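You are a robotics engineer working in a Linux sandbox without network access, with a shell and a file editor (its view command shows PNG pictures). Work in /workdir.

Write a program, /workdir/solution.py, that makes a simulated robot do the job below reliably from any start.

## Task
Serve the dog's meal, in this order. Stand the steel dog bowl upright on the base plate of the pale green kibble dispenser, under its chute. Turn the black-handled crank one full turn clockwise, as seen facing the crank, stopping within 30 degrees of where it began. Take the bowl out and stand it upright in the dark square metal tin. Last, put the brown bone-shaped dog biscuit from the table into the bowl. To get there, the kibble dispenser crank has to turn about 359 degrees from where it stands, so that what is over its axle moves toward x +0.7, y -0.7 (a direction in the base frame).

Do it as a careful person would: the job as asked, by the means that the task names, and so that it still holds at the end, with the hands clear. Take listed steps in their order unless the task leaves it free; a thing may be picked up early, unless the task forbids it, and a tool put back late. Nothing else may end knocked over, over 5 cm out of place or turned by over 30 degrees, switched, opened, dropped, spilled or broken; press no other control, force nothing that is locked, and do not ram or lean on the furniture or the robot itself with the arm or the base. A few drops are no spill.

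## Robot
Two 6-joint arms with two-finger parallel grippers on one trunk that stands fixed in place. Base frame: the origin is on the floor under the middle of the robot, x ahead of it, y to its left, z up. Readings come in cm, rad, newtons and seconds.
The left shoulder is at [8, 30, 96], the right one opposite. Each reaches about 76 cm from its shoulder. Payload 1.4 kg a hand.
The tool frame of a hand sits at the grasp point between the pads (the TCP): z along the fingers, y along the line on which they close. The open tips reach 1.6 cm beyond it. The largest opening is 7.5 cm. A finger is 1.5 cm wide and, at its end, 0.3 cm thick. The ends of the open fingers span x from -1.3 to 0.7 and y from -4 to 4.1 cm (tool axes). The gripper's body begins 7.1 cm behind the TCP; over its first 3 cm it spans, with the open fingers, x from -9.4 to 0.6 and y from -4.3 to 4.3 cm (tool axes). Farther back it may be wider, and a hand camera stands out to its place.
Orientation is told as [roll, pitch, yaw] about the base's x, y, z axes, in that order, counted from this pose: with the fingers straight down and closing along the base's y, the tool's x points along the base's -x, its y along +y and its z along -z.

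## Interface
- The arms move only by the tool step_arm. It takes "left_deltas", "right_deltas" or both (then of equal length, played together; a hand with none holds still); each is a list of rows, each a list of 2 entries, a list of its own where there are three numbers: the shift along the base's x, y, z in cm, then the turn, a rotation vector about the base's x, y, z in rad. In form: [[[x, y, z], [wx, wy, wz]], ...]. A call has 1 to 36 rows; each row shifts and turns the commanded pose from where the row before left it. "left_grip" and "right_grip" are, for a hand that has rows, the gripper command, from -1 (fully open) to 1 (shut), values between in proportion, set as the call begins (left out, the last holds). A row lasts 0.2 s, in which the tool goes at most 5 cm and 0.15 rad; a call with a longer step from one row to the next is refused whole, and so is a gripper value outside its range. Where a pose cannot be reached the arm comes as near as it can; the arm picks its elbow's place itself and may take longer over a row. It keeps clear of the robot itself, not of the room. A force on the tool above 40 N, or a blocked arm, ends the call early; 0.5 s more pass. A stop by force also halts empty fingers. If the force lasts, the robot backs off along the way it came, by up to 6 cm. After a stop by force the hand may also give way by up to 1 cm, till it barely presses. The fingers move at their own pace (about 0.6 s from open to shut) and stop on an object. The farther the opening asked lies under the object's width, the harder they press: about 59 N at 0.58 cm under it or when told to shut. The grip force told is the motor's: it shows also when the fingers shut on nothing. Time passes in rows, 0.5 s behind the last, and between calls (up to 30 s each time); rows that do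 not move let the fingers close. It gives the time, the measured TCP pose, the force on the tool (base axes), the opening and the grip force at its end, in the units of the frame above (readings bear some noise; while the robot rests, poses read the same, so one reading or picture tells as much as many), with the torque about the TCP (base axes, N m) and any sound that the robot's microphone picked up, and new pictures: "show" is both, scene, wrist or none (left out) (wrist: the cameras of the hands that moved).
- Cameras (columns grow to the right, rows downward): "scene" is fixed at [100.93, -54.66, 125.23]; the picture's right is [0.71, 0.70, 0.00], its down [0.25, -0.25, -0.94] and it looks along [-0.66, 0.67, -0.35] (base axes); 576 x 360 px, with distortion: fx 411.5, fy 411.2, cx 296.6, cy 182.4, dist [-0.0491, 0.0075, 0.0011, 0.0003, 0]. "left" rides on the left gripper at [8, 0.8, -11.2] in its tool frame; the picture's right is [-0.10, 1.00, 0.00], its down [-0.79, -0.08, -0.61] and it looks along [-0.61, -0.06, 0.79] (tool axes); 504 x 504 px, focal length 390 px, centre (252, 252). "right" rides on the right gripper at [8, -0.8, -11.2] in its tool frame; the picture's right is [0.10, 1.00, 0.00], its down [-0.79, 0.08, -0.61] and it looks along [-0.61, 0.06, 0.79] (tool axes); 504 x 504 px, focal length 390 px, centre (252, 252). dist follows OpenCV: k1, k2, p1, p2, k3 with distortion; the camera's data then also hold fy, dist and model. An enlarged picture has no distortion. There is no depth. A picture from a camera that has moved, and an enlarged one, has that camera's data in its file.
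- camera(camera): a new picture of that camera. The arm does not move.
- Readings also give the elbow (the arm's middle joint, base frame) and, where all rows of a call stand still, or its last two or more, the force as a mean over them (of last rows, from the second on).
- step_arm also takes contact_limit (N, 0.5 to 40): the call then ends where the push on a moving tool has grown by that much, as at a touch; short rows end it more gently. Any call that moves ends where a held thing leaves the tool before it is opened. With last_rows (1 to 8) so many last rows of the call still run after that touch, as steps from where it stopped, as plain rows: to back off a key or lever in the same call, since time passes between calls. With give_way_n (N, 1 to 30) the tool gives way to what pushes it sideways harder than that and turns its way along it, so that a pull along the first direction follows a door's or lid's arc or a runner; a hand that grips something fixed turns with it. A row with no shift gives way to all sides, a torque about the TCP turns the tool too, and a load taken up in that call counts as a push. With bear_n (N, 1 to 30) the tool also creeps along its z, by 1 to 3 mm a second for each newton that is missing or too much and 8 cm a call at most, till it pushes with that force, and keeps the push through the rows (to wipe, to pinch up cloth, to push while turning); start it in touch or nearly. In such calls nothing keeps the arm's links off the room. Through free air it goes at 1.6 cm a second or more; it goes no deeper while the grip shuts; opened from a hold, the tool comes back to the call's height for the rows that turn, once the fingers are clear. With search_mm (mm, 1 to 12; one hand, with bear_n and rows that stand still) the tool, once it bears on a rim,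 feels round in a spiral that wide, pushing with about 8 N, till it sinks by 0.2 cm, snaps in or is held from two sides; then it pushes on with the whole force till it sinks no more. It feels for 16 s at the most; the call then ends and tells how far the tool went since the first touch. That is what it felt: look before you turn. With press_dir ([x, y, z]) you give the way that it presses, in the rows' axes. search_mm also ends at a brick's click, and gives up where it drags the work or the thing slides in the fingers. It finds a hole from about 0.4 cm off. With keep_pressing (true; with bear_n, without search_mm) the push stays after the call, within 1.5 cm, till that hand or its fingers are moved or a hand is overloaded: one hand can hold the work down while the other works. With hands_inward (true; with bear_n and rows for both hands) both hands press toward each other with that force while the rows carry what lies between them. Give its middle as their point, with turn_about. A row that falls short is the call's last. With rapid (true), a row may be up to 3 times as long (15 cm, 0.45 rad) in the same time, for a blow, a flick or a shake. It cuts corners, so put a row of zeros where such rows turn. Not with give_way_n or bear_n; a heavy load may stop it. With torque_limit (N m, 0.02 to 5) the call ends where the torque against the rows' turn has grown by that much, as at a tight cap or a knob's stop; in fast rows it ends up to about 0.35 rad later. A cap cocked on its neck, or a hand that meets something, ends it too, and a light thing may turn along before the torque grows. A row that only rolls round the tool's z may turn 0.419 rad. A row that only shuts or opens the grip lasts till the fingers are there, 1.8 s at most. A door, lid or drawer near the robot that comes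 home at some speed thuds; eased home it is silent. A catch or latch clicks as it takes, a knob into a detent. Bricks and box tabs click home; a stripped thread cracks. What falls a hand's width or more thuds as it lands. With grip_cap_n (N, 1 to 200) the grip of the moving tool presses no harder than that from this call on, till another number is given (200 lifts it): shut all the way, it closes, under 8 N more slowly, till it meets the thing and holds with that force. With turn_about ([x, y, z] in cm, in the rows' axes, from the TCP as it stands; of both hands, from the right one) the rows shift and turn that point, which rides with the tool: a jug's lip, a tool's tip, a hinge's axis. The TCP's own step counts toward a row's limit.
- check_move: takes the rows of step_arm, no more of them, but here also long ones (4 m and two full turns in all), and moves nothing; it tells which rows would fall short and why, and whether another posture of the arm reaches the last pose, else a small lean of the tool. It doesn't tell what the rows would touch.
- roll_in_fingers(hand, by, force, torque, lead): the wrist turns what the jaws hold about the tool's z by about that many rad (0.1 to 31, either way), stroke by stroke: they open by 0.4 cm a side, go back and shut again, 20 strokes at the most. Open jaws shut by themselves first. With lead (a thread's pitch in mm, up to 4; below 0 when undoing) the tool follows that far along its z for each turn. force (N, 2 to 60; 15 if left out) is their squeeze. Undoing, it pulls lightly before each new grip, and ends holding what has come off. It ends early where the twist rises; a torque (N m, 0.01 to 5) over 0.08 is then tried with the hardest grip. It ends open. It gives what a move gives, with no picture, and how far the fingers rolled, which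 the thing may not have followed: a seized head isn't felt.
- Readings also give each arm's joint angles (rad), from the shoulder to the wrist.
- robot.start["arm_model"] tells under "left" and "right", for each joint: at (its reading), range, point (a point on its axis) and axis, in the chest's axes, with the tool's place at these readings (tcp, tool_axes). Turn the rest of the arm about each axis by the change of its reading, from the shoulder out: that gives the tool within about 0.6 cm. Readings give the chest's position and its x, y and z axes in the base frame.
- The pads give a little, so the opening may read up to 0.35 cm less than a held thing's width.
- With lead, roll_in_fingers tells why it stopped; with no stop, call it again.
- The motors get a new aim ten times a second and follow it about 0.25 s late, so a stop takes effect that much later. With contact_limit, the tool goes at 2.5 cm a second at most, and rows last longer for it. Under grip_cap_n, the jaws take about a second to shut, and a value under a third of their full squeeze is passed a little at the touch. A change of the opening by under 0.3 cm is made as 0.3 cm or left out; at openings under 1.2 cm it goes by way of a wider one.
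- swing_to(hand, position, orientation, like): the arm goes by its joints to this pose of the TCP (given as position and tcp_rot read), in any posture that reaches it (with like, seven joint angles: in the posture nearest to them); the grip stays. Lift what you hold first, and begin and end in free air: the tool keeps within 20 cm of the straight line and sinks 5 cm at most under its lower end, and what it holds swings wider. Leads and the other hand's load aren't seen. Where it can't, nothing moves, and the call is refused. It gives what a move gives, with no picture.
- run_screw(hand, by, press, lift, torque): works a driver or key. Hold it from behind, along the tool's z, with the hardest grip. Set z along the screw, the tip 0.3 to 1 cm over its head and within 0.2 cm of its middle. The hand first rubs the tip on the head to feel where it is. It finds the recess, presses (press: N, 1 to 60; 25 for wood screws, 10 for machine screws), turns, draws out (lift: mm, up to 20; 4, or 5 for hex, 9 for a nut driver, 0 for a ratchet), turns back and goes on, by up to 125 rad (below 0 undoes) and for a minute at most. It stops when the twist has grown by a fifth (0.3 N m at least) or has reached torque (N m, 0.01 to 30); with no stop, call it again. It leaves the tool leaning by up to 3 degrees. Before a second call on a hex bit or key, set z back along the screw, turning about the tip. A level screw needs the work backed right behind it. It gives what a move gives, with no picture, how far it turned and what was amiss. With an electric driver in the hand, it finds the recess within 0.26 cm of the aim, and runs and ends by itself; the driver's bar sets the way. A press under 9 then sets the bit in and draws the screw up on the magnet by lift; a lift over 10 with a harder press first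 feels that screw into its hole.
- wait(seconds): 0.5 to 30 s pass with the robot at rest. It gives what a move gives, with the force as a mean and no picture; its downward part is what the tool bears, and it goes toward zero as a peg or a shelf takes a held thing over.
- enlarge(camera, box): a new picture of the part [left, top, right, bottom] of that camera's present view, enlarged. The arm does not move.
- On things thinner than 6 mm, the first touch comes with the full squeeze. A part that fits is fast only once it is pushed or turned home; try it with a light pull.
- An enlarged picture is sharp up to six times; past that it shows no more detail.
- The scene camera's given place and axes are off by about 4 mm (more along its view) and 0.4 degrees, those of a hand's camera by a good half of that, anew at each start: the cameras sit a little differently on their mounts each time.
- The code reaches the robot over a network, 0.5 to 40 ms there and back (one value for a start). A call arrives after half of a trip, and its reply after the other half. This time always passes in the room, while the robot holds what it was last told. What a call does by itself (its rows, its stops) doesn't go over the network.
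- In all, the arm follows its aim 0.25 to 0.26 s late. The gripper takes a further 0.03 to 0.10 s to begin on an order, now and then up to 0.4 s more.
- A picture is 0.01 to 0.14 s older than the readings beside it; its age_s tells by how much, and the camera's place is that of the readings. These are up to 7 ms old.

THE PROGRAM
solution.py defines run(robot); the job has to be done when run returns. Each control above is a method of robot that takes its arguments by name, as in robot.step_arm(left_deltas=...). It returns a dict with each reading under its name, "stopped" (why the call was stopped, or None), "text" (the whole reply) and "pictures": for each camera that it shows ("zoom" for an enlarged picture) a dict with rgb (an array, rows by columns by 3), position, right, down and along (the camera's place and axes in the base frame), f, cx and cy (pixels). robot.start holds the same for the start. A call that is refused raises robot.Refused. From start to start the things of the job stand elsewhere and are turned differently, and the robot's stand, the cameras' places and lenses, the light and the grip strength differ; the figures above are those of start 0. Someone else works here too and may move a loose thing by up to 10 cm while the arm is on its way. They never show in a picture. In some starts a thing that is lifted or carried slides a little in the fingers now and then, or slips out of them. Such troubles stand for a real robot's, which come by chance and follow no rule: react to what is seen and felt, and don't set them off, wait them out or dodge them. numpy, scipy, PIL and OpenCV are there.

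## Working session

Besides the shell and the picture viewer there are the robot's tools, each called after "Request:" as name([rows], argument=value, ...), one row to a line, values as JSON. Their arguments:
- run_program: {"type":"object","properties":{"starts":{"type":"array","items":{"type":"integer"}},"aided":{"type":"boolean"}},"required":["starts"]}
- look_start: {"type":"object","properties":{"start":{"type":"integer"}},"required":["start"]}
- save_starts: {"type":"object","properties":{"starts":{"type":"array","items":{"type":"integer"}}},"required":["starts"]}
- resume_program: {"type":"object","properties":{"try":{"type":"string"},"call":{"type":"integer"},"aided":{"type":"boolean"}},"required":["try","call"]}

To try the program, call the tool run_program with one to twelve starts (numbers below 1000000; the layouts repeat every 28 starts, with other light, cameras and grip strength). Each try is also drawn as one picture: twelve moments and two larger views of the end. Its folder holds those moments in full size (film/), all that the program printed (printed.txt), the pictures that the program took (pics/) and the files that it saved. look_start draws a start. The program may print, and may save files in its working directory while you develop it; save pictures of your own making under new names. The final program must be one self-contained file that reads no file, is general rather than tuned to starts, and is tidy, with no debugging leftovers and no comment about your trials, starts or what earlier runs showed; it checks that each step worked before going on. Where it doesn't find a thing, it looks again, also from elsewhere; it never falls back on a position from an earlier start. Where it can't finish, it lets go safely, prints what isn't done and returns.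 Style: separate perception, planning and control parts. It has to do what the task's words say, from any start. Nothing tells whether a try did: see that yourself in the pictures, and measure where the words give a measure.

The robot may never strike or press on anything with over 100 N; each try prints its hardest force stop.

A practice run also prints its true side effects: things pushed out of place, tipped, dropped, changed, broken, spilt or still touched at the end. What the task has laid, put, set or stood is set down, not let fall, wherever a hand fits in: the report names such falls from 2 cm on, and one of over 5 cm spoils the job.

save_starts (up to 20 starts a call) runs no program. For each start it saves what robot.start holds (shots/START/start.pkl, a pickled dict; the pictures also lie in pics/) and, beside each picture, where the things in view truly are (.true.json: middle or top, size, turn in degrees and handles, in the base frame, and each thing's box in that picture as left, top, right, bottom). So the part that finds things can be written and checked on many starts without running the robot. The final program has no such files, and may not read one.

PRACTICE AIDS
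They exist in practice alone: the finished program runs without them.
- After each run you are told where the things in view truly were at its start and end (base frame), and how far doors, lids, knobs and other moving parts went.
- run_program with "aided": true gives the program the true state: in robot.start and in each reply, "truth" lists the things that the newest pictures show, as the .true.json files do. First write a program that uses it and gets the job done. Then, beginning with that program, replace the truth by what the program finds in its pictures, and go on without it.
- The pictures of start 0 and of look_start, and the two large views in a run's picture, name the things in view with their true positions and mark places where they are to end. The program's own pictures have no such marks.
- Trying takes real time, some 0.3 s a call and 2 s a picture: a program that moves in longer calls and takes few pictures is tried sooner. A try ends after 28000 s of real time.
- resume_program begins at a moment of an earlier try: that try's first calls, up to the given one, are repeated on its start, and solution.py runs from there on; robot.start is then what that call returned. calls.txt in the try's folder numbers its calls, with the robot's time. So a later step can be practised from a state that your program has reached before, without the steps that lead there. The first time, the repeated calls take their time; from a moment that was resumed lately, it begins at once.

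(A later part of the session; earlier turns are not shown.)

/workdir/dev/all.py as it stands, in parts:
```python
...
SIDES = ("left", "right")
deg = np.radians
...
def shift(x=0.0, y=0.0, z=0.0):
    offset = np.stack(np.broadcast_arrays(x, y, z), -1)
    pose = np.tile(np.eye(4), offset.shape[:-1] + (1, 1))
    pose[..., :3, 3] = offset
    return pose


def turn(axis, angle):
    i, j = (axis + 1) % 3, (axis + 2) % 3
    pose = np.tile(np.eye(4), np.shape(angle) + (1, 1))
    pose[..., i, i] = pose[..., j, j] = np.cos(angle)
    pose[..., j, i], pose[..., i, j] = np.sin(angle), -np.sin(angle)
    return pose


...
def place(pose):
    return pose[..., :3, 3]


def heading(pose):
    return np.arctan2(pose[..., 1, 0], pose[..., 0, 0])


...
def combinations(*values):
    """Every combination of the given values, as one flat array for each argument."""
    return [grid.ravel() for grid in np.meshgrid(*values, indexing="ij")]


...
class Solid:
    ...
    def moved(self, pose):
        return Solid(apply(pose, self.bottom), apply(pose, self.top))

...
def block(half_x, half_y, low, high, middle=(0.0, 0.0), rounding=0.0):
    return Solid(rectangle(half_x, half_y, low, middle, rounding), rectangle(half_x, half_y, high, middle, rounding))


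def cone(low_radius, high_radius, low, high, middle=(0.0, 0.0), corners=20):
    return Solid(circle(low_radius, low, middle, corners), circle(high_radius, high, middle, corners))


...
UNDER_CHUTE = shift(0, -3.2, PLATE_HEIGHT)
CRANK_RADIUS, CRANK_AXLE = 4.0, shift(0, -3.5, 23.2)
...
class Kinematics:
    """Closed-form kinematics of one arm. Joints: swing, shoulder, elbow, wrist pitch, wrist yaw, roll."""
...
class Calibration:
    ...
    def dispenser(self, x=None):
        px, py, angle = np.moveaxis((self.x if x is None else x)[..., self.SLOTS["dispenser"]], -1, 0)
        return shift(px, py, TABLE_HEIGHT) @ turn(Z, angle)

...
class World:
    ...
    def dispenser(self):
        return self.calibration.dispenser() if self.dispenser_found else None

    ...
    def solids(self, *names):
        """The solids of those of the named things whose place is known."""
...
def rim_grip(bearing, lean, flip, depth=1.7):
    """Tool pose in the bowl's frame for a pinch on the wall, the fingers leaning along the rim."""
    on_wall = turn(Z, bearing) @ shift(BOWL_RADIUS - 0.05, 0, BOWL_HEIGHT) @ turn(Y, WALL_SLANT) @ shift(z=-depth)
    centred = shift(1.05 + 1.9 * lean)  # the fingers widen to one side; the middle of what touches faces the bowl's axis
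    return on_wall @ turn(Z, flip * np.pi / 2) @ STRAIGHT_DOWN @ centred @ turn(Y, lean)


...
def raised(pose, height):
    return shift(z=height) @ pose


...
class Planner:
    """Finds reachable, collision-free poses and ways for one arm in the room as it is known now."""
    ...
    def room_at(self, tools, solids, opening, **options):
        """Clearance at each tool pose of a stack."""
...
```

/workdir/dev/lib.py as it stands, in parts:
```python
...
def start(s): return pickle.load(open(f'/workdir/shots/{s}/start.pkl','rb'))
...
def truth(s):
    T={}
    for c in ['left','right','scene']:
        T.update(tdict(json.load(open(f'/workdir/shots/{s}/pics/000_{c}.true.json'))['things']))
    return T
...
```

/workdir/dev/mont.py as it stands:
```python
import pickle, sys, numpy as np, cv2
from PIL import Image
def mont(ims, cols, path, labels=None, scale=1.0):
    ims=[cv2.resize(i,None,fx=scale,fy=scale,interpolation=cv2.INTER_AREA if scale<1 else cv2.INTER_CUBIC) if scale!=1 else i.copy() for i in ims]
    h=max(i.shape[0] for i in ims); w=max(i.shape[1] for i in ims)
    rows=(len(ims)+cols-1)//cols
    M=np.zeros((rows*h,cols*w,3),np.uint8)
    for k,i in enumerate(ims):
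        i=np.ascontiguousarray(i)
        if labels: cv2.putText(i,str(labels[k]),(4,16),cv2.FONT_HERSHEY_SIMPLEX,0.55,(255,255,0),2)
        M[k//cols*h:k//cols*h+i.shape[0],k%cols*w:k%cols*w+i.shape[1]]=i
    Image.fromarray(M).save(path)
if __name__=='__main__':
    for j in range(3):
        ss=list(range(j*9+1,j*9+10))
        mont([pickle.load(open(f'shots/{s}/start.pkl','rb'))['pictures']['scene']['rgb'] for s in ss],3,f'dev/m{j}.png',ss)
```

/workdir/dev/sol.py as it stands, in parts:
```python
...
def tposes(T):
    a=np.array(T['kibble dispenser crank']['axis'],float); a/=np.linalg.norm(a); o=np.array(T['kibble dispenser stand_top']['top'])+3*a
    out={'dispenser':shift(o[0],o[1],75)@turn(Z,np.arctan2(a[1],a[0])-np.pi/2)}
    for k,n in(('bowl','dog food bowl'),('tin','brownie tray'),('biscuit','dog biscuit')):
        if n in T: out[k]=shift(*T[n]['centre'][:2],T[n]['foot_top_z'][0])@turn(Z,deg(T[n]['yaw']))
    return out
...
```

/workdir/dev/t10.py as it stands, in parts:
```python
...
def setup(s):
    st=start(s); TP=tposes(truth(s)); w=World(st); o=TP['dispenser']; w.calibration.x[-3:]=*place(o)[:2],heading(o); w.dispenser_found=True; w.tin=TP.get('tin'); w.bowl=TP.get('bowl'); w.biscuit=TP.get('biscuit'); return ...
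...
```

```bash
cd /workdir; cat dev/t10.py dev/ed.py dev/lg.py dev/sol.py; cat shots/0/*scene*.true.json | head -c 4000; ls shots/0; cat runs/014_start0/printed.txt | tail -60
```

```text
from sol import *; from lib import start,truth
def setup(s):
    st=start(s); TP=tposes(truth(s)); w=World(st); o=TP['dispenser']; w.calibration.x[-3:]=*place(o)[:2],heading(o); w.dispenser_found=True; w.tin=TP.get('tin'); w.bowl=TP.get('bowl'); w.biscuit=TP.get('biscuit'); return st,w,o
if __name__=='__main__':
  for s in [int(a) for a in sys.argv[1:]] if (sys:=__import__('sys')) else []:
    st,w,o=setup(s); p=Planner(w,'left',st); lean,flip=combinations(deg(np.arange(-60,11,10)),[-1,1]); b=deg(np.arange(0,360,7.5))
    print(s,'plate (left), tin (right): . unreachable, d dispenser, c crank, t tin, f floor/self, # ok')
    rows=[]
    for at in (shift(*place(o@UNDER_CHUTE)),shift(*place(w.tin))@shift(z=0.4)):
        tools=at@rim_grip(b[None],lean[:,None],flip[:,None]); M=np.full(tools.shape[:2],'#')
        for ch,names in (('t',['tin']),('c',['crank']),('d',['dispenser']),('f',[])):
            r=np.minimum(*(p.room_at(raised(tools,h),w.solids(*names),RIM_OPENING,with_other_arm=False) for h in (0,RIM_APPROACH))); M[r<=0.5]=ch
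        M[r==-9]='.'; rows.append(M)
    for i in range(len(lean)): print(f'{np.degrees(lean[i]):4.0f} {flip[i]:2d}',''.join(rows[0][i]),'|',''.join(rows[1][i]))
def sub(f,a,b,n=1):
    f='/workdir/src/'+f; s=open(f).read(); assert s.count(a)>=1,(f,a); assert n==0 or s.count(a)==1,('many',f,a); open(f,'w').write(s.replace(a,b))
def between(f,a,b,new):
    f='/workdir/src/'+f; s=open(f).read(); i=s.index(a); j=s.index(b,i) if b else len(s); open(f,'w').write(s[:i]+new+s[j:])
# usage: lg.py RUN n1,n2.. [scale cols] : logged views with the believed models drawn in
import sys,pickle,cv2; from sol import *; from mont import mont
def load(run):
    import glob; d=glob.glob(f'/workdir/runs/{run}*')[0]; return pickle.load(open(d+'/log.pkl','rb'))
def restore(st,l):
    w=World(st); w.__dict__.update(pickle.loads(l['state'])); w.calibration.x,w.calibration.covariance,w.calibration.last_seen_from=l['cal'][0].copy(),l['cal'][1].copy(),dict(l['cal'][2])
    return w,w.view(l['picture'],l['source'],l['readings'])
def draw(w,v,extra=()):
    im=v.rgb.copy(); c=w.camera(v)
    for s in w.solids('dispenser','tin','bowl','biscuit')+list(extra):
        for p in v.project(c,s.rim()[:,0]): cv2.circle(im,(int(p[0]),int(p[1])),1,(255,0,0),-1)
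    return im
if __name__=='__main__':
    L,st=load(sys.argv[1])
    if len(sys.argv)==2: print([(l['n'],l['source'][0]) for l in L]); sys.exit()
    sel=[int(x) for x in sys.argv[2].split(',')]; ims=[];names=[]
    for l in L:
        if l['n'] in sel:
            w,v=restore(st,l); ims.append(draw(w,v)[:400,:576 if l['source']=='scene' else 504]); names.append(f"{l['n']} {l['source']}")
    mont(ims,int(sys.argv[4]) if len(sys.argv)>4 else 3,'/workdir/dev/a.png',names,float(sys.argv[3]) if len(sys.argv)>3 else 0.8)
import glob
exec(compile(''.join(open(f).read() for f in sorted(glob.glob('/workdir/src/p*.py'))),'/workdir/dev/all.py','exec'))
open('/workdir/dev/all.py','w').write(''.join(open(f).read() for f in sorted(glob.glob('/workdir/src/p*.py'))))
np.set_printoptions(precision=2,suppress=True,linewidth=200)
def tposes(T):
    a=np.array(T['kibble dispenser crank']['axis'],float); a/=np.linalg.norm(a); o=np.array(T['kibble dispenser stand_top']['top'])+3*a
    out={'dispenser':shift(o[0],o[1],75)@turn(Z,np.arctan2(a[1],a[0])-np.pi/2)}
    for k,n in(('bowl','dog food bowl'),('tin','brownie tray'),('biscuit','dog biscuit')):
        if n in T: out[k]=shift(*T[n]['centre'][:2],T[n]['foot_top_z'][0])@turn(Z,deg(T[n]['yaw']))
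    return out
def perr(w,TP,k):
    p=getattr(w,k)
    if p is None: return f'{k[:3]} --'
    per={'dispenser':2*np.pi,'tin':np.pi/2,'biscuit':np.pi,'bowl':1e-6}[k]; d=place(p)-place(TP[k]); e=np.hypot(*d[:2])
    return f"{k[:3]} {e:.1f}"+('' if k=='bowl' else f"/{np.degrees(wrap(heading(p)-heading(TP[k]),per)):.0f}")+('!!' if e>2.5 else '')
pics
start.pkl
[48] crank_stroke 180 flip 0 lean 8
  [51] right find_crank 1 true 1.2
[55] set_fingers (2.9,) -> 2.91
[74] push_round 1 -> 193: 190
[76] set_fingers (7.5,) -> 7.5
  [83] right find_dispenser [63.6  4.4 75. ] -44 err [-0.1  0.2  0. ] 1
  [83] right find_crank 182 true 183.6
  [83] right find_bowl [61.9  3.3 76.2] 0 err [ 0.2  0.4 -0. ] -0
[83] crank_stroke 181 flip 1 lean 8
  [86] right find_crank 184 true 183.6
[90] set_fingers (2.9,) -> 2.89
[107] push_round 184 -> 373: 372
[109] set_fingers (7.5,) -> 7.46
  [112] right find_dispenser [63.5  4.1 75. ] -45 err [-0.3 -0.1  0. ] 0
  [112] right find_crank 375 true 368.4
[112] bowl_transfer left -1.6 lean -55 flip -1 [120.   97.5]
[112] bowl_transfer right -
  [115] left find_dispenser [63.7  4.1 75. ] -45 err [-0.  -0.1  0. ] -0
  [117] left find_dispenser [63.6  4.2 75. ] -45 err [-0.1 -0.1  0. ] 0
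  [119] left find_tin [52.8 30.9 75. ] 54 err [ 0.3  0.1 -0. ] 0
  [121] left find_bowl [62.3  2.7 76.2] -0 err [ 0.6 -0.2 -0. ] -0
[121] bowl_transfer left -1.5 lean -55 flip -1 [120.   97.5]
[121] bowl_transfer right -
[121] bowl_transfer left -1.5 lean -55 flip -1 [120.   97.5]
[123] set_fingers (7.5,) -> 7.5
[128] set_fingers (3.0,) -> 3.06
  [129] left confirm_bowl [62.4  2.8 76.2] -0 err [-0.8 -0.4  0. ] 0
[132] lower left short 3.17 off [ 0.35 -0.13  3.17] F [1.2, -1.2, 2.1]
[134] set_fingers (3.0,) -> 3.06
[137] set_fingers (7.5,) -> 7.5
Setback: the fingers came down on something.
[137] bowl_transfer left -1.5 lean -55 flip -1 [120.   97.5]
[137] bowl_transfer right -
  [139] left find_tin [52.8 30.9 75. ] 54 err [ 0.3  0.1 -0. ] 0
  [141] left find_bowl [63.8  2.9 76.2] 0 err [ 0.6 -0.3 -0. ] -0
[141] bowl_transfer left -1.0 lean -60 flip 1 [180. 195.]
[141] bowl_transfer right -
[141] bowl_transfer left -1.0 lean -60 flip 1 [180. 195.]
[143] set_fingers (7.5,) -> 7.5
[147] set_fingers (3.0,) -> 3.06
  [148] left confirm_bowl [63.5  2.9 76.2] 0 err [ 0.3 -0.3 -0. ] 0
[151] lower left short 2.90 off [ 0.3  -0.03  2.9 ] F [-1.5, -0.4, 2.3]
[153] set_fingers (3.0,) -> 3.06
[156] set_fingers (7.5,) -> 7.5
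Setback: the fingers came down on something.
[156] bowl_transfer left -0.9 lean -60 flip 1 [172.5 195. ]
[156] bowl_transfer right -
  [159] left find_tin [52.9 31.  75. ] 54 err [ 0.4  0.2 -0. ] 0
  [161] left find_bowl [63.8  2.7 76.2] -0 err [ 0.6 -0.5 -0. ] -0
[161] bowl_transfer left -
[161] bowl_transfer right -
Setback: neither arm can take the bowl there.
[161] bowl_transfer left -
[161] bowl_transfer right -
Setback: neither arm can take the bowl there.
[161] bowl_transfer left -
[161] bowl_transfer right -
Setback: neither arm can take the bowl there.
Not done: stand the bowl in the tin; put the biscuit into the bowl.
cpu 67cat: 'shots/0/*scene*.true.json': No such file or directory
```

View /workdir/start0/pics/000_scene.png

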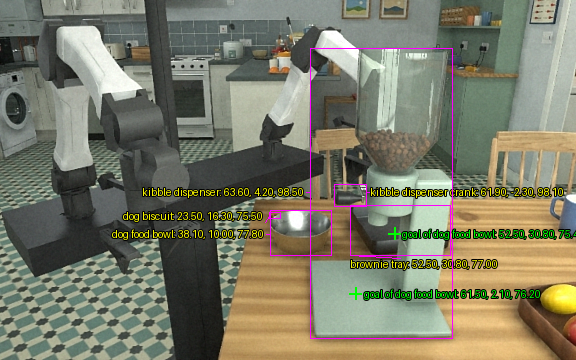

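```bash
cd /workdir/dev; python3 t10.py 0 13; cat lib.py; ls ../shots/0/pics; python3 - <<'E'
from sol import *; from lib import start,truth
st=start(0); k=Kinematics(st,'left'); print(k.base,k.shoulder,k.upper_arm,k.forearm,k.wrist_link,k.wrist_in_tool,np.degrees(k.limits))
for s in range(28):
    T=tposes(truth(s)); print(s,{n:(place(p)[:2].round(1).tolist(),round(np.degrees(heading(p)))) for n,p in T.items()})
E
```

```text
0 plate (left), tin (right): . unreachable, d dispenser, c crank, t tin, f floor/self, # ok
 -60 -1 .....ddddddddddd####............................ | ....tttttttt##tttttttttt........................
 -60  1 .....................ddttt###cccccccc........... | .........................##tttttttttt##tttttt...
 -50 -1 .......dddddddd###cc#........................... | ....#ttttttt#####ttttttt#.......................
 -50  1 .....................ddddddcccccccc............. | ........................####ttttttt#####ttttt...
 -40 -1 .........ddddddddddcc........................... | .....tttttt######tttttt###......................
 -40  1 .....................ddddddcccccc............... | ........................####ttttttt#####tttt....
 -30 -1 ...........ddddddddddc.......................... | ......tttt#######ttttt####......................
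 -30  1 ....................dddddddcccc................. | .......................######tttttt######tt.....
 -20 -1 ..............ddddddddd......................... | ........tt######tttttt#####.....................
 -20  1 ...................dddddddcc.................... | ......................t######tttttt######.......
 -10 -1 .................ddddddd........................ | ..........tt####tttttttt####....................
 -10  1 ..................ddddddc....................... | ......................t#####ttttttt####.........
   0 -1 ...................ddddd........................ | ............f###ttttttt#####....................
   0  1 .................dddddc......................... | .....................ttt####tttttttt#...........
  10 -1 ....................ddddd....................... | ...............tttttttt####t....................
  10  1 .................dcccc.......................... | .....................ttt#####ttttt..............
13 plate (left), tin (right): . unreachable, d dispenser, c crank, t tin, f floor/self, # ok
 -60 -1 ............dddd................................ | .......ttt##tttttttttt##........................
 -60  1 ..........................###c.................. | ........................#tttttttttt##tttt.......
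 -50 -1 ................................................ | .........######tttttt####.......................
 -50  1 ................................................ | .......................##tttttttt####ttt........
 -40 -1 ................................................ | ..........#####tttttt#####......................
 -40  1 ................................................ | .......................###tttttt######..........
 -30 -1 ................................................ | ............##tttttt######......................
 -30  1 ................................................ | ......................#####tttttt###............
 -20 -1 ................................................ | ...............ttttt######t.....................
 -20  1 ................................................ | ......................#####tttttt#..............
 -10 -1 ................................................ | .................tttt#####t.....................
 -10  1 ................................................ | .....................#####ttttt.................
   0 -1 ................................................ | ....................t####ttt....................
   0  1 ................................................ | .....................#####ttt...................
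  10 -1 ................................................ | .....................####ttt....................
  10  1 ................................................ | ....................tt####t.....................
import pickle, json, numpy as np, cv2, sys
from PIL import Image
from mont import mont
def start(s): return pickle.load(open(f'/workdir/shots/{s}/start.pkl','rb'))
def tdict(l): return {t['name']+('_top' if 'top' in t else ''):t for t in l}
def truth(s):
    T={}
    for c in ['left','right','scene']:
        T.update(tdict(json.load(open(f'/workdir/shots/{s}/pics/000_{c}.true.json'))['things']))
    return T
def proj(c,P):
    d=np.asarray(P,float)-c['position']; z=d@c['along']
    x,y=(d@c['right'])/z,(d@c['down'])/z
    if 'dist' in c:
        k1,k2,p1,p2,k3=c['dist']; r=x*x+y*y; k=1+r*(k1+r*(k2+r*k3))
        x,y=x*k+2*p1*x*y+p2*(r+2*x*x),y*k+p1*(r+2*y*y)+2*p2*x*y
    return np.stack([c['cx']+c['f']*x,c['cy']+c.get('fy',c['f'])*y],-1)
def ray(c,u,v):
    d=c['along']+c['right']*(u-c['cx'])/c['f']+c['down']*(v-c['cy'])/c['f']; return d/np.linalg.norm(d)
def dframe(T):
    a=np.array(T['kibble dispenser crank']['axis'],float); a/=np.linalg.norm(a)
    s=np.array([a[1],-a[0],0]); o=np.array(T['kibble dispenser stand_top']['top'])+3*a; o[2]=75
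    return o,np.stack([s,a,[0,0,1]],1)
000_left.json
000_left.png
000_left.true.json
000_right.json
000_right.png
000_right.true.json
000_scene.json
000_scene.png
000_scene.true.json
[ 6.01 30.   95.98] 2.0 26.399039755263832 25.229242953366633 7.390188089847783 [ -4.4    0.   -16.64] [[-173.    148.  ]
 [ -88.01  117.99]
 [ -11.75  161.25]
 [ -74.25  101.75]
 [ -88.     88.  ]
 [-118.    118.  ]]
0 {'dispenser': ([63.6, 4.2], -45), 'bowl': ([38.1, 10.0], -130), 'tin': ([52.5, 30.8], -126), 'biscuit': ([23.5, 16.3], -144)}
1 {'dispenser': ([70.7, -2.8], -45), 'bowl': ([44.8, 7.1], 48), 'tin': ([61.0, 22.6], 46), 'biscuit': ([23.5, 11.3], -149)}
2 {'dispenser': ([70.7, 4.2], -45), 'bowl': ([40.1, 4.2], -129), 'tin': ([53.6, 24.0], -30), 'biscuit': ([30.1, 22.2], 146)}
3 {'dispenser': ([74.2, -6.4], -45), 'bowl': ([43.1, -2.0], -146), 'tin': ([61.2, 16.8], -39), 'biscuit': ([30.1, 5.4], 74)}
4 {'dispenser': ([48.0, -12.0], -90), 'bowl': ([30.9, 15.5], -59), 'tin': ([53.0, 14.0], 90), 'biscuit': ([22.2, 32.1], -39)}
5 {'dispenser': ([67.2, 0.7], -45), 'bowl': ([40.7, 6.9], 146), 'tin': ([56.0, 24.5], -38), 'biscuit': ([20.6, 19.3], 157)}
6 {'dispenser': ([63.6, 4.2], -45), 'bowl': ([41.1, 12.0], -132), 'tin': ([51.1, 30.5], 49), 'biscuit': ([21.1, 16.8], -74)}
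7 {'dispenser': ([70.7, -2.8], -45), 'bowl': ([41.0, -3.7], -141), 'tin': ([55.9, 19.1], 135), 'biscuit': ([31.3, 2.3], 41)}
8 {'dispenser': ([70.7, 4.2], -45), 'bowl': ([39.9, 5.8], 43), 'tin': ([55.9, 29.8], -135), 'biscuit': ([27.3, 23.1], 104)}
9 {'dispenser': ([70.7, 4.2], -45), 'bowl': ([43.4, 7.5], 50), 'tin': ([55.9, 26.2], 135), 'biscuit': ([34.9, 18.8], 38)}
10 {'dispenser': ([70.7, -2.8], -45), 'bowl': ([40.0, 3.3], -161), 'tin': ([60.8, 21.5], 130), 'biscuit': ([27.6, 12.5], 132)}
11 {'dispenser': ([70.7, -2.8], -45), 'bowl': ([41.6, 2.0], 144), 'tin': ([57.0, 19.5], 51), 'biscuit': ([22.1, 9.2], -99)}
12 {'dispenser': ([70.7, 4.2], -45), 'bowl': ([39.2, 8.8], 127), 'tin': ([63.8, 36.6], 49), 'biscuit': ([43.8, 20.8], 135)}
13 {'dispenser': ([74.2, 0.7], -45), 'bowl': ([42.6, 3.6], -159), 'tin': ([65.0, 28.1], -53), 'biscuit': ([27.3, 11.6], 97)}
14 {'dispenser': ([48.0, -12.0], -90), 'bowl': ([28.6, 12.3], 8), 'tin': ([51.4, 13.6], 77), 'biscuit': ([28.4, 34.9], 172)}
15 {'dispenser': ([67.2, 0.7], -45), 'bowl': ([37.6, 7.4], 50), 'tin': ([56.8, 25.2], -44), 'biscuit': ([21.6, 17.6], -50)}
16 {'dispenser': ([53.0, -27.0], -90), 'bowl': ([33.2, -3.2], 130), 'tin': ([65.5, -1.2], -80), 'biscuit': ([35.7, 20.8], -112)}
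17 {'dispenser': ([74.2, 0.7], -45), 'bowl': ([44.7, 7.1], -139), 'tin': ([65.6, 28.4], -37), 'biscuit': ([30.1, 17.0], -152)}
18 {'dispenser': ([70.7, -2.8], -45), 'bowl': ([43.2, -6.3], -135), 'tin': ([57.4, 21.2], 128), 'biscuit': ([27.6, 14.8], 101)}
19 {'dispenser': ([70.7, -2.8], -45), 'bowl': ([39.8, 0.6], 50), 'tin': ([52.3, 16.5], -133), 'biscuit': ([31.7, 14.0], -43)}
20 {'dispenser': ([53.0, -27.0], -90), 'bowl': ([34.3, 0.6], 111), 'tin': ([65.4, -0.3], 173), 'biscuit': ([31.7, 14.0], 27)}
21 {'dispenser': ([70.7, 4.2], -45), 'bowl': ([41.2, 12.0], -122), 'tin': ([60.5, 33.8], -44), 'biscuit': ([23.7, 21.1], -108)}
22 {'dispenser': ([70.7, -2.8], -45), 'bowl': ([39.9, -2.1], 128), 'tin': ([52.8, 16.8], 53), 'biscuit': ([26.1, 8.4], -114)}
23 {'dispenser': ([67.2, 0.7], -45), 'bowl': ([39.5, -1.8], -136), 'tin': ([54.7, 25.2], 54), 'biscuit': ([29.3, 12.6], -86)}
24 {'dispenser': ([70.7, 4.2], -45), 'bowl': ([41.4, 5.8], 126), 'tin': ([59.3, 29.3], 29), 'biscuit': ([32.3, 14.6], 28)}
25 {'dispenser': ([70.7, 4.2], -45), 'bowl': ([42.2, 5.9], -42), 'tin': ([56.6, 27.8], 56), 'biscuit': ([24.6, 14.8], -84)}
26 {'dispenser': ([70.7, -2.8], -45), 'bowl': ([45.0, 1.8], -49), 'tin': ([61.4, 25.7], 52), 'biscuit': ([23.6, 8.3], 136)}
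27 {'dispenser': ([74.2, 0.7], -45), 'bowl': ([45.6, 8.1], 138), 'tin': ([61.7, 24.3], 58), 'biscuit': ([27.3, 14.6], -166)}
```

```bash
cd /workdir/dev; cat > t11.py <<'E'
from t10 import *
import sys
LE=deg(np.arange(-65,1,5)); b=deg(np.arange(0,360,5))
def cranks(w):
    f=w.dispenser@CRANK_AXLE@turn(Y,w.crank_angle)@turn(X,np.pi/2)
    return [block(3.3,1.2,-0.5,2.3,(2,0)).moved(f),cone(1.3,1.3,0,4.7,(4,0),8).moved(f)]
def M(p,w,at,lift,opening=3.0,inset=0,app=4.6):
    lean,flip=combinations(LE,[-1,1])
    at=at@shift(-inset*np.cos(b),-inset*np.sin(b))
    tools=at@rim_grip(b[None],lean[:,None],flip[:,None]); ab=at@rim_grip(b[None],lean[:,None],flip[:,None],1.7-app); m=np.full(tools.shape[:2],'#')
    for ch,sol in (('t',w.solids('tin')),('c',cranks(w)),('d',w.solids('dispenser')),('f',[])):
        r=np.min([p.room_at(t,sol,o,with_other_arm=False) for t,o in ((tools,opening),(ab,opening),(raised(tools,lift),1.0))],0); 
        m[(r<=1.2)&(m=='#')]='+'
        m[r<=0.5]=ch
    m[r==-9]='.'; return m,lean,flip
if __name__=='__main__':
  for s in map(int,sys.argv[1:]):
    st,w,o=setup(s); P={k:Planner(w,k,st) for k in SIDES}
    at=shift(*place(o@UNDER_CHUTE))
    a,lean,flip=M(P['left'],w,at,2.8); c,_,_=M(P['right'],w,at,2.8); t,_,_=M(P['left'],w,shift(*place(w.tin))@shift(z=0.4),6.3,2.4,0.8)
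    print(s,'plate left | plate right | tin left')
    for i in np.argsort(flip,kind='stable'): print(f'{np.degrees(lean[i]):4.0f} {flip[i]:2d}',''.join(a[i][6:56]),'|',''.join(c[i][18:70]),'|',''.join(t[i][4:68]))
E
python3 t11.py 0 13 3 4
```

```text
0 plate left | plate right | tin left
 -65 -1 .fffffffffffffffffffffff.......................... | .fdddd+++++++++++++++cd............................. | .fffffffffffffffffffffffffffffff................................
 -60 -1 ..dddddddddd++dddd+#####.......................... | ..+++++############+ccc............................. | ..tttttttt++++++++++tttttttt++++................................
 -55 -1 ...ddddddddddd+##########......................... | ...############++++cccc............................. | ..ttt+++++++#####+++ttt+++++++###...............................
 -50 -1 ....ddddddddddd++##+c##+#......................... | .....###########cccccccc............................ | ..ttt+++++++#####+++ttt+++++++###...............................
 -45 -1 .....ddddddddddd++++cc++c+........................ | ......#######++++ccccccc............................ | ...tt++++++++####++++tt++++++++###..............................
 -40 -1 .......ddddddddddd++ccc++c........................ | .......#######cccccccccc............................ | ....+++++++++####++++++++++++++###..............................
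 -35 -1 ........ddddddddddddccccccc....................... | .........++###+cccccccccf........................... | ....+++++++++####++++++++++++++####.............................
 -30 -1 ..........dddddddddddcccccc....................... | ...........d+++dddddccccc........................... | .....++++++++#########+++++++++####.............................
 -25 -1 ............dddddddddddccccc...................... | .............ddddddddcccc........................... | ......+++++++#########+++++++++#####............................
 -20 -1 ..............ddddddddddccccc..................... | ...............ddddddccccc.......................... | ........+++++########++++++++++#####............................
 -15 -1 ................ddddddddddccc..................... | ..................ddccccccc......................... | .........+++#########+++++++++#######...........................
 -10 -1 ..................dddddddddccc.................... | ....................cccccccc........................ | ...........+#########+++++++++#######...........................
  -5 -1 ...................ddddddddddc.................... | ......................ccccccc....................... | ............+########+++++++++#######...........................
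   0 -1 .....................ddddddddd.................... | .......................ccccccc...................... | ..............######+++++++++#########..........................
 -65  1 ..........................ddddddd++++dddddddd++++. | ..........................ffffffffffffffffffffff.... | ..................................ffffffffffffffffffffffffffffff
 -60  1 ..........................dd+ttt+++++++++++++#++.. | ..........................++++++##+++ccccccc+++..... | .................................++++++++tttttttttt++++++++ttttd
 -55  1 .........................ddddttt+###########+++... | ..........................####+#+++ccccccccc++...... | .................................#####++++++++tttt+#####+++++++.
 -50  1 .........................dddddtt+#########++++.... | .........................####++++ccccccccccc........ | ................................+######+++++++tttt+######++++++.
 -45  1 .........................ddddd+++###++##++++c..... | .........................###+cc+ccccccccccc......... | ................................+####++++++++++++++####+++++++..
 -40  1 ........................dddddd++d++c+##++++c...... | .........................##ccccccccccccccc.......... | ...............................++####++++++++++++++####+++++++..
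 -35  1 ........................dddddd+ddccc++c+++........ | .........................+cccccccccccccc............ | ...............................++####++++++++++++++####++++++...
 -30  1 .......................ddddddddddcc++cc+.......... | ........................+ccccdcccccccc.............. | ..............................########+++++++++#########++++....
 -25  1 ......................ddddddddddcc+ccc+........... | ........................ccccddcccccc................ | ..............................########+++++++++#########+++.....
 -20  1 .....................ddddddddddcccccc............. | .......................cccccddcccc.................. | .............................#########+++++++++#########++......
 -15  1 .....................ddddddcccccccc............... | ......................ccccccccc..................... | .............................#########+++++++++#########........
 -10  1 ....................fdddddccccccc................. | .....................cccccccc....................... | ............................++#########+++++++++#######.........
  -5  1 ....................ddddccccccc................... | ....................ccccccc......................... | ............................++#########+++++++++#####...........
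   0  1 ....................dddccccccc.................... | ...................ccccccc.......................... | ............................++#########+++++++++###.............
13 plate left | plate right | tin left
 -65 -1 .........ffffffffff............................... | ......++++++++++++.................................. | ......ffffffffffffffffffffffffff................................
 -60 -1 ...........d++dddd................................ | .......##########+.................................. | .......+++++++++tttttttt++++++++................................
 -55 -1 ..............+#+................................. | .........######++................................... | ........+#####+++ttt+++++++#####+...............................
 -50 -1 .................................................. | ...........f+##..................................... | .........#####+++ttt+++++++#####+...............................
 -45 -1 .................................................. | .................................................... | ..........####+++ttt++++++++####++..............................
 -40 -1 .................................................. | .................................................... | ...........###++++++++++++++####++..............................
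 -35 -1 .................................................. | .................................................... | .............#++++++++++++++####+++.............................
 -30 -1 .................................................. | .................................................... | ..............#####+++++++++#######.............................
 -25 -1 .................................................. | .................................................... | ................##+++++++++########+............................
 -20 -1 .................................................. | .................................................... | ..................+++++++++#########............................
 -15 -1 .................................................. | .................................................... | ....................+++++++#########............................
 -10 -1 .................................................. | .................................................... | ......................+++++#########+...........................
  -5 -1 .................................................. | .................................................... | ........................++#########++...........................
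   0 -1 .................................................. | .................................................... | ..........................#########++...........................
 -65  1 ................................d++++dddd......... | ............................ffffffffffff............ | .................................fffffffffffffffffffffffff......
 -60  1 ................................++++++++.......... | .............................++###+++cc............. | ................................+++++tttttttttt++++++++tt.......
 -55  1 ..................................###............. | .............................+##+++ccc.............. | ................................###+++++++ttttt+#####++++.......
 -50  1 .................................................. | ...............................++cc................. | ...............................####+++++++tttt++#####+++........
 -45  1 .................................................. | .................................................... | ...............................###++++++++++++++####++..........
 -40  1 .................................................. | .................................................... | ..............................####++++++++++++++####+...........
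 -35  1 .................................................. | .................................................... | .............................f####++++++++++++++####............
 -30  1 .................................................. | .................................................... | .............................#####+++++++++#######..............
 -25  1 .................................................. | .................................................... | .............................#####++++++++++####................
 -20  1 .................................................. | .................................................... | ............................#######+++++++++##..................
 -15  1 .................................................. | .................................................... | ............................#######+++++++++....................
 -10  1 .................................................. | .................................................... | ...........................f#######+++++++......................
  -5  1 .................................................. | .................................................... | ...........................#########++++........................
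   0  1 .................................................. | .................................................... | ...........................#########+++.........................
3 plate left | plate right | tin left
 -65 -1 .................................................. | ...ddd++++++++++++.................................. | ...ffffffffffffffffffffffffff...................................
 -60 -1 .................................................. | ....+++###########.................................. | ...tttttt++++++++++tttttttt+++..................................
 -55 -1 .................................................. | .....#########++++.................................. | ....t+++++++#####++tttt+++++++..................................
 -50 -1 .................................................. | .......#####+##ccc.................................. | .....++++++######+++ttt++++++##.................................
 -45 -1 .................................................. | ........f###+c++c................................... | ......+++++++####+++ttt++++++++.................................
 -40 -1 .................................................. | ...........f+ccc.................................... | .......++++++####++++++++++++++#................................
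 -35 -1 .................................................. | .................................................... | .........++++####++++++++++++++#................................
 -30 -1 .................................................. | .................................................... | ..........++#########+++++++++###...............................
 -25 -1 .................................................. | .................................................... | ............#########+++++++++###...............................
 -20 -1 .................................................. | .................................................... | ..............#######+++++++++####..............................
 -15 -1 .................................................. | .................................................... | ................#####+++++++++####..............................
 -10 -1 .................................................. | .................................................... | ..................##+++++++++#####..............................
  -5 -1 .................................................. | .................................................... | ...................++++++++++######.............................
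   0 -1 .................................................. | .................................................... | .....................++++++++######.............................
 -65  1 .................................................. | ..........................fffffffffffffff........... | ..............................fffffffffffffffffffffffffff.......
 -60  1 .................................................. | ..........................++++++##+++ccc............ | ..............................tt++++++++tttttttttt++++++........
 -55  1 .................................................. | ..........................###+##+++cccc............. | .............................ttt+#####+++++++ttttt+####f........
 -50  1 .................................................. | ..........................+#++++c+cccc.............. | .............................tt++#####+++++++tttt++####.........
 -45  1 .................................................. | ...........................ccc+ccccc................ | ............................+++++####++++++++++++++##+..........
 -40  1 .................................................. | ............................ccccc................... | ............................+++++####++++++++++++++#............
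 -35  1 .................................................. | .................................................... | ...........................++++++####++++++++++++++.............
 -30  1 .................................................. | .................................................... | ...........................+#########+++++++++####..............
 -25  1 .................................................. | .................................................... | ..........................++#########+++++++++##................
 -20  1 .................................................. | .................................................... | ..........................+++########+++++++++..................
 -15  1 .................................................. | .................................................... | ..........................+++#########++++++....................
 -10  1 .................................................. | .................................................... | .........................++++#########++++......................
  -5  1 .................................................. | .................................................... | .........................++++#########++........................
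   0  1 .................................................. | .................................................... | .........................+++++########+.........................
4 plate left | plate right | tin left
 -65 -1 fffffffffffffffffffff............................. | +++++++++++++ddddddddc.............................. | ffffffffffffffffffffffffffff....................................
 -60 -1 ddd+++++++###########............................. | #############+ccccc++cc............................. | +++++++++tttttttt++++++++++t....................................
 -55 -1 ddddd+##########++###+............................ | #############+cccccc+cc............................. | ++#####++ttt++++++++#####++tt...................................
 -50 -1 dddddd++#####c+#+c+++#............................ | ###########++cccccccc+cc............................ | +######+++tt+++++++######+++t...................................
 -45 -1 ddddddddd++##+cc+cccc++........................... | ###########ccccccccccccc............................ | .++####++++++++++++++####+++++..................................
 -40 -1 ddddddddddddddccccccccc........................... | ############+ccccccccccc+........................... | ..+####++++++++++++++####+++++f.................................
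 -35 -1 .dddddddddddddddcccccccc.......................... | ##########+#++ccccccccccc........................... | ...####+++++++++++++#####++++++.................................
 -30 -1 ..dddddddddddddddccccccc.......................... | +##########ccccccccccccccc.......................... | ....#######+++++++++#########++f................................
 -25 -1 ...fdddddddddddddccccccc.......................... | +###########+cccccddcccccc.......................... | .....######+++++++++#########+++................................
 -20 -1 .....ddddddddddddddcccccc......................... | ++###########+cccccdccccccc......................... | ......#####+++++++++#########+++................................
 -15 -1 .......dddddddddddddccccc......................... | dd+############cccccccccccd......................... | ........##++++++++++########+++++...............................
 -10 -1 .........dddddddddddddcccc........................ | ddd+############+ccccccccccd........................ | ..........+++++++++#########+++++...............................
  -5 -1 ..........dddddddddddddccc........................ | ddd++#############cccccccccc........................ | ............+++++++#########++++++..............................
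   0 -1 ............ddddddddddddcc........................ | ..dd++#############+cccccccc........................ | ..............++++##########++++++..............................
 -65  1 ......................ddttttdddddddd+++++ccccccc.. | .........................fffffffffffffffffffffffffff | ..............................fffffffffffffffffffffffffffff.....
 -60  1 .....................tttttttt+++++++#+++ccccccc... | ........................#+++cccccccccc++++++++dddddd | .............................+tttttttttt++++++++tttttttddd......
 -55  1 .....................tttttttt######+++cccccccc.... | ........................++cccccccccccc++++++dddddddd | .............................++++++tttt+#####++++++++tttt+......
 -50  1 ....................ttttttttt#+##++++cccccccc..... | .......................++ccccccccccccccccc+ddddddddd | ............................+++++++tttt+######+++++++tttt.......
 -45  1 ...................f+++####++c+++c+ccccccccc...... | .......................cccccccccccccccccc+dddddddddd | ...........................f++++++++++++####+++++++++++++.......
 -40  1 ...................ddd++##+ccc++ccccccccccc....... | ......................ccccccccccccccccc+dddddddddddd | ...........................+++++++++++++####++++++++++++........
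 -35  1 ...................dddd++ccccccccccccccccc........ | ......................cccccccccccccccc+ddddddddddddd | ..........................f+++++++++++++#####++++++++++.........
 -30  1 ..................ddddddccdccccccccccccc.......... | .....................cccccccdddddddddddddddddddddddd | ..........................#+++++++++#########+++++++++..........
 -25  1 ..................dddddccddcccccccccccc........... | .....................ccccccddddddddddddddddddddddddd | .........................f#+++++++++#########+++++++............
 -20  1 .................ddddddccdccccccccccc............. | ....................cccccccdddddddddddddddddddddddd. | .........................##+++++++++#########++++++.............
 -15  1 .................dddddccccccccccccc............... | ....................ccccccccddddddccdddddddddddddd.. | .........................##++++++++++########++++...............
 -10  1 ................fdddcccccccccccccc................ | ...................ccccccccccccccc++ddddddddddddd... | ........................####+++++++++#########++................
  -5  1 ................dddccccccccccccc.................. | ...................cccccccccccccc++dddddddddddd..... | ........................####+++++++++#########..................
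   0  1 ................dccccccccccccc.................... | ..................fcccccccccccc+++ddddddddddd....... | ........................#####++++++++#######....................
```

```bash
cd /workdir/dev; python3 - <<'E'
from lib import *
import collections
D=collections.defaultdict(list)
for s in range(28):
    for k,t in truth(s).items():
        p=t.get('centre') or t.get('top')
        if p and 70<p[2]<100: D[k].append((s,*np.round(p[:2]).astype(int)))
for k,v in D.items():
    a=np.array(v); print(k,len(v),'x',a[:,1].min(),a[:,1].max(),'y',a[:,2].min(),a[:,2].max())
E
cat ../runs/014_start0/printed.txt | head -40; ls ../runs/014_start0; cat ../runs/014_start0/calls.txt | sed -n 1,12p
```

```text
dog food bowl 28 x 29 46 y -6 16
kibble dispenser stand_top 28 x 45 72 y -27 2
kibble dispenser crank 28 x 42 72 y -30 -2
brownie tray_top 27 x 51 66 y -1 37
dog biscuit 28 x 21 44 y 2 35
brownie tray 28 x 51 66 y -1 37
kibble dispenser 17 x 48 71 y -27 4
apple 1 x 80 80 y -29 -29
  [1] scene find_dispenser [63.9  4.5 75. ] -45 err [0.3 0.3 0. ] -0
  [1] scene find_bowl [38.7 10.1 75. ] 0 err [ 0.6  0.1 -0. ] 0
[1] bowl_transfer left -2.3 lean -50 flip -1 [120. 120.]
[1] bowl_transfer right -3.0 lean -45 flip -1 [142.5 142.5]
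  [4] right find_dispenser [63.5  4.5 75. ] -45 err [-0.1  0.3  0. ] 0
  [6] right find_dispenser [63.6  4.5 75. ] -45 err [-0.   0.2  0. ] -0
  [8] right find_dispenser [63.6  4.5 75. ] -45 err [-0.   0.2  0. ] -0
  [10] right find_bowl [38.2 10.2 75. ] 2 err [0.1 0.2 0. ] -0
  [10] right find_tin [52.9 31.3 74.9] 54 err [ 0.4  0.5 -0.1] -0
[10] bowl_transfer left -2.3 lean -50 flip -1 [120. 120.]
[10] bowl_transfer right -3.0 lean -45 flip -1 [142.5 142.5]
[10] bowl_transfer right -3.0 lean -45 flip -1 [142.5 142.5]
[12] set_fingers (7.5,) -> 7.5
[16] set_fingers (3.0,) -> 3.03
  [17] right confirm_bowl [38.3 10.2 75. ] 2 err [0.2 0.2 0. ] -0
[21] lower right short -0.34 off [-0.07 -0.42 -0.34] F [-0.9, -1.8, 2.1]
[25] set_fingers (0,) -> 0.59
  [27] held NOT SEEN centre [37.51  9.1  79.2 ] tilt 4 true [37.6, 9.5, 78.9] 3
   lag [-0.37 -0.09  0.44] 0.59
   lag [0.12 0.24 0.  ] 0.59
   lag [-0.01  0.16  0.01] 0.59
   lag [-0.17 -0.04 -0.02] 0.59
  [34] held NOT SEEN centre [61.23  2.21 81.72] tilt 1 true [61.0, 2.9, 81.3] 1
[36] lower right short 0.52 off [0.5  0.21 0.52] F [-7.4, -5.2, 2.5]
[38] set_fingers (3.0,) -> 2.99
[41] set_fingers (7.5,) -> 7.49
[41] bowl_transfer left -2.3 lean -55 flip -1 [120. 120.]
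[41] bowl_transfer right -2.9 lean -45 flip -1 [142.5 142.5]
  [44] right find_dispenser [63.5  4.5 75. ] -45 err [-0.2  0.2  0. ] -0
  [46] right find_bowl [61.4  3.3 76.2] 0 err [-0.3  0.4 -0. ] -0
  [48] right find_dispenser [63.6  4.5 75. ] -45 err [-0.1  0.2  0. ] -0
  [48] right find_crank 4 true 1.2
  [48] right find_bowl [61.6  3.4 76.2] 0 err [-0.1  0.5 -0. ] 0
[48] crank_stroke 180 flip 0 lean 8
  [51] right find_crank 1 true 1.2
[55] set_fingers (2.9,) -> 2.91
[74] push_round 1 -> 193: 190
[76] set_fingers (7.5,) -> 7.5
  [83] right find_dispenser [63.6  4.4 75. ] -44 err [-0.1  0.2  0. ] 1
  [83] right find_crank 182 true 183.6
calls.txt
film
film.png
log.pkl
pics
printed.txt
solution.py
1 0.1 s camera
2 6.0 s step_arm
3 9.0 s step_arm
4 9.0 s camera
5 13.4 s step_arm
6 13.4 s camera
7 17.6 s step_arm
8 17.6 s camera
9 24.1 s step_arm
10 24.1 s camera
11 29.2 s step_arm
12 29.9 s step_arm
```

```bash
cd /workdir/dev; python3 lg.py 014; python3 lg.py 014 17,27,34,121,129,148 0.8 3
```

```text
[(1, 's'), (4, 'r'), (6, 'r'), (8, 'r'), (10, 'r'), (17, 'r'), (27, 'r'), (34, 'r'), (44, 'r'), (46, 'r'), (48, 'r'), (51, 'r'), (80, 'r'), (83, 'r'), (86, 'r'), (112, 'r'), (115, 'l'), (117, 'l'), (119, 'l'), (121, 'l'), (129, 'l'), (139, 'l'), (141, 'l'), (148, 'l'), (159, 'l'), (161, 'l')]
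```

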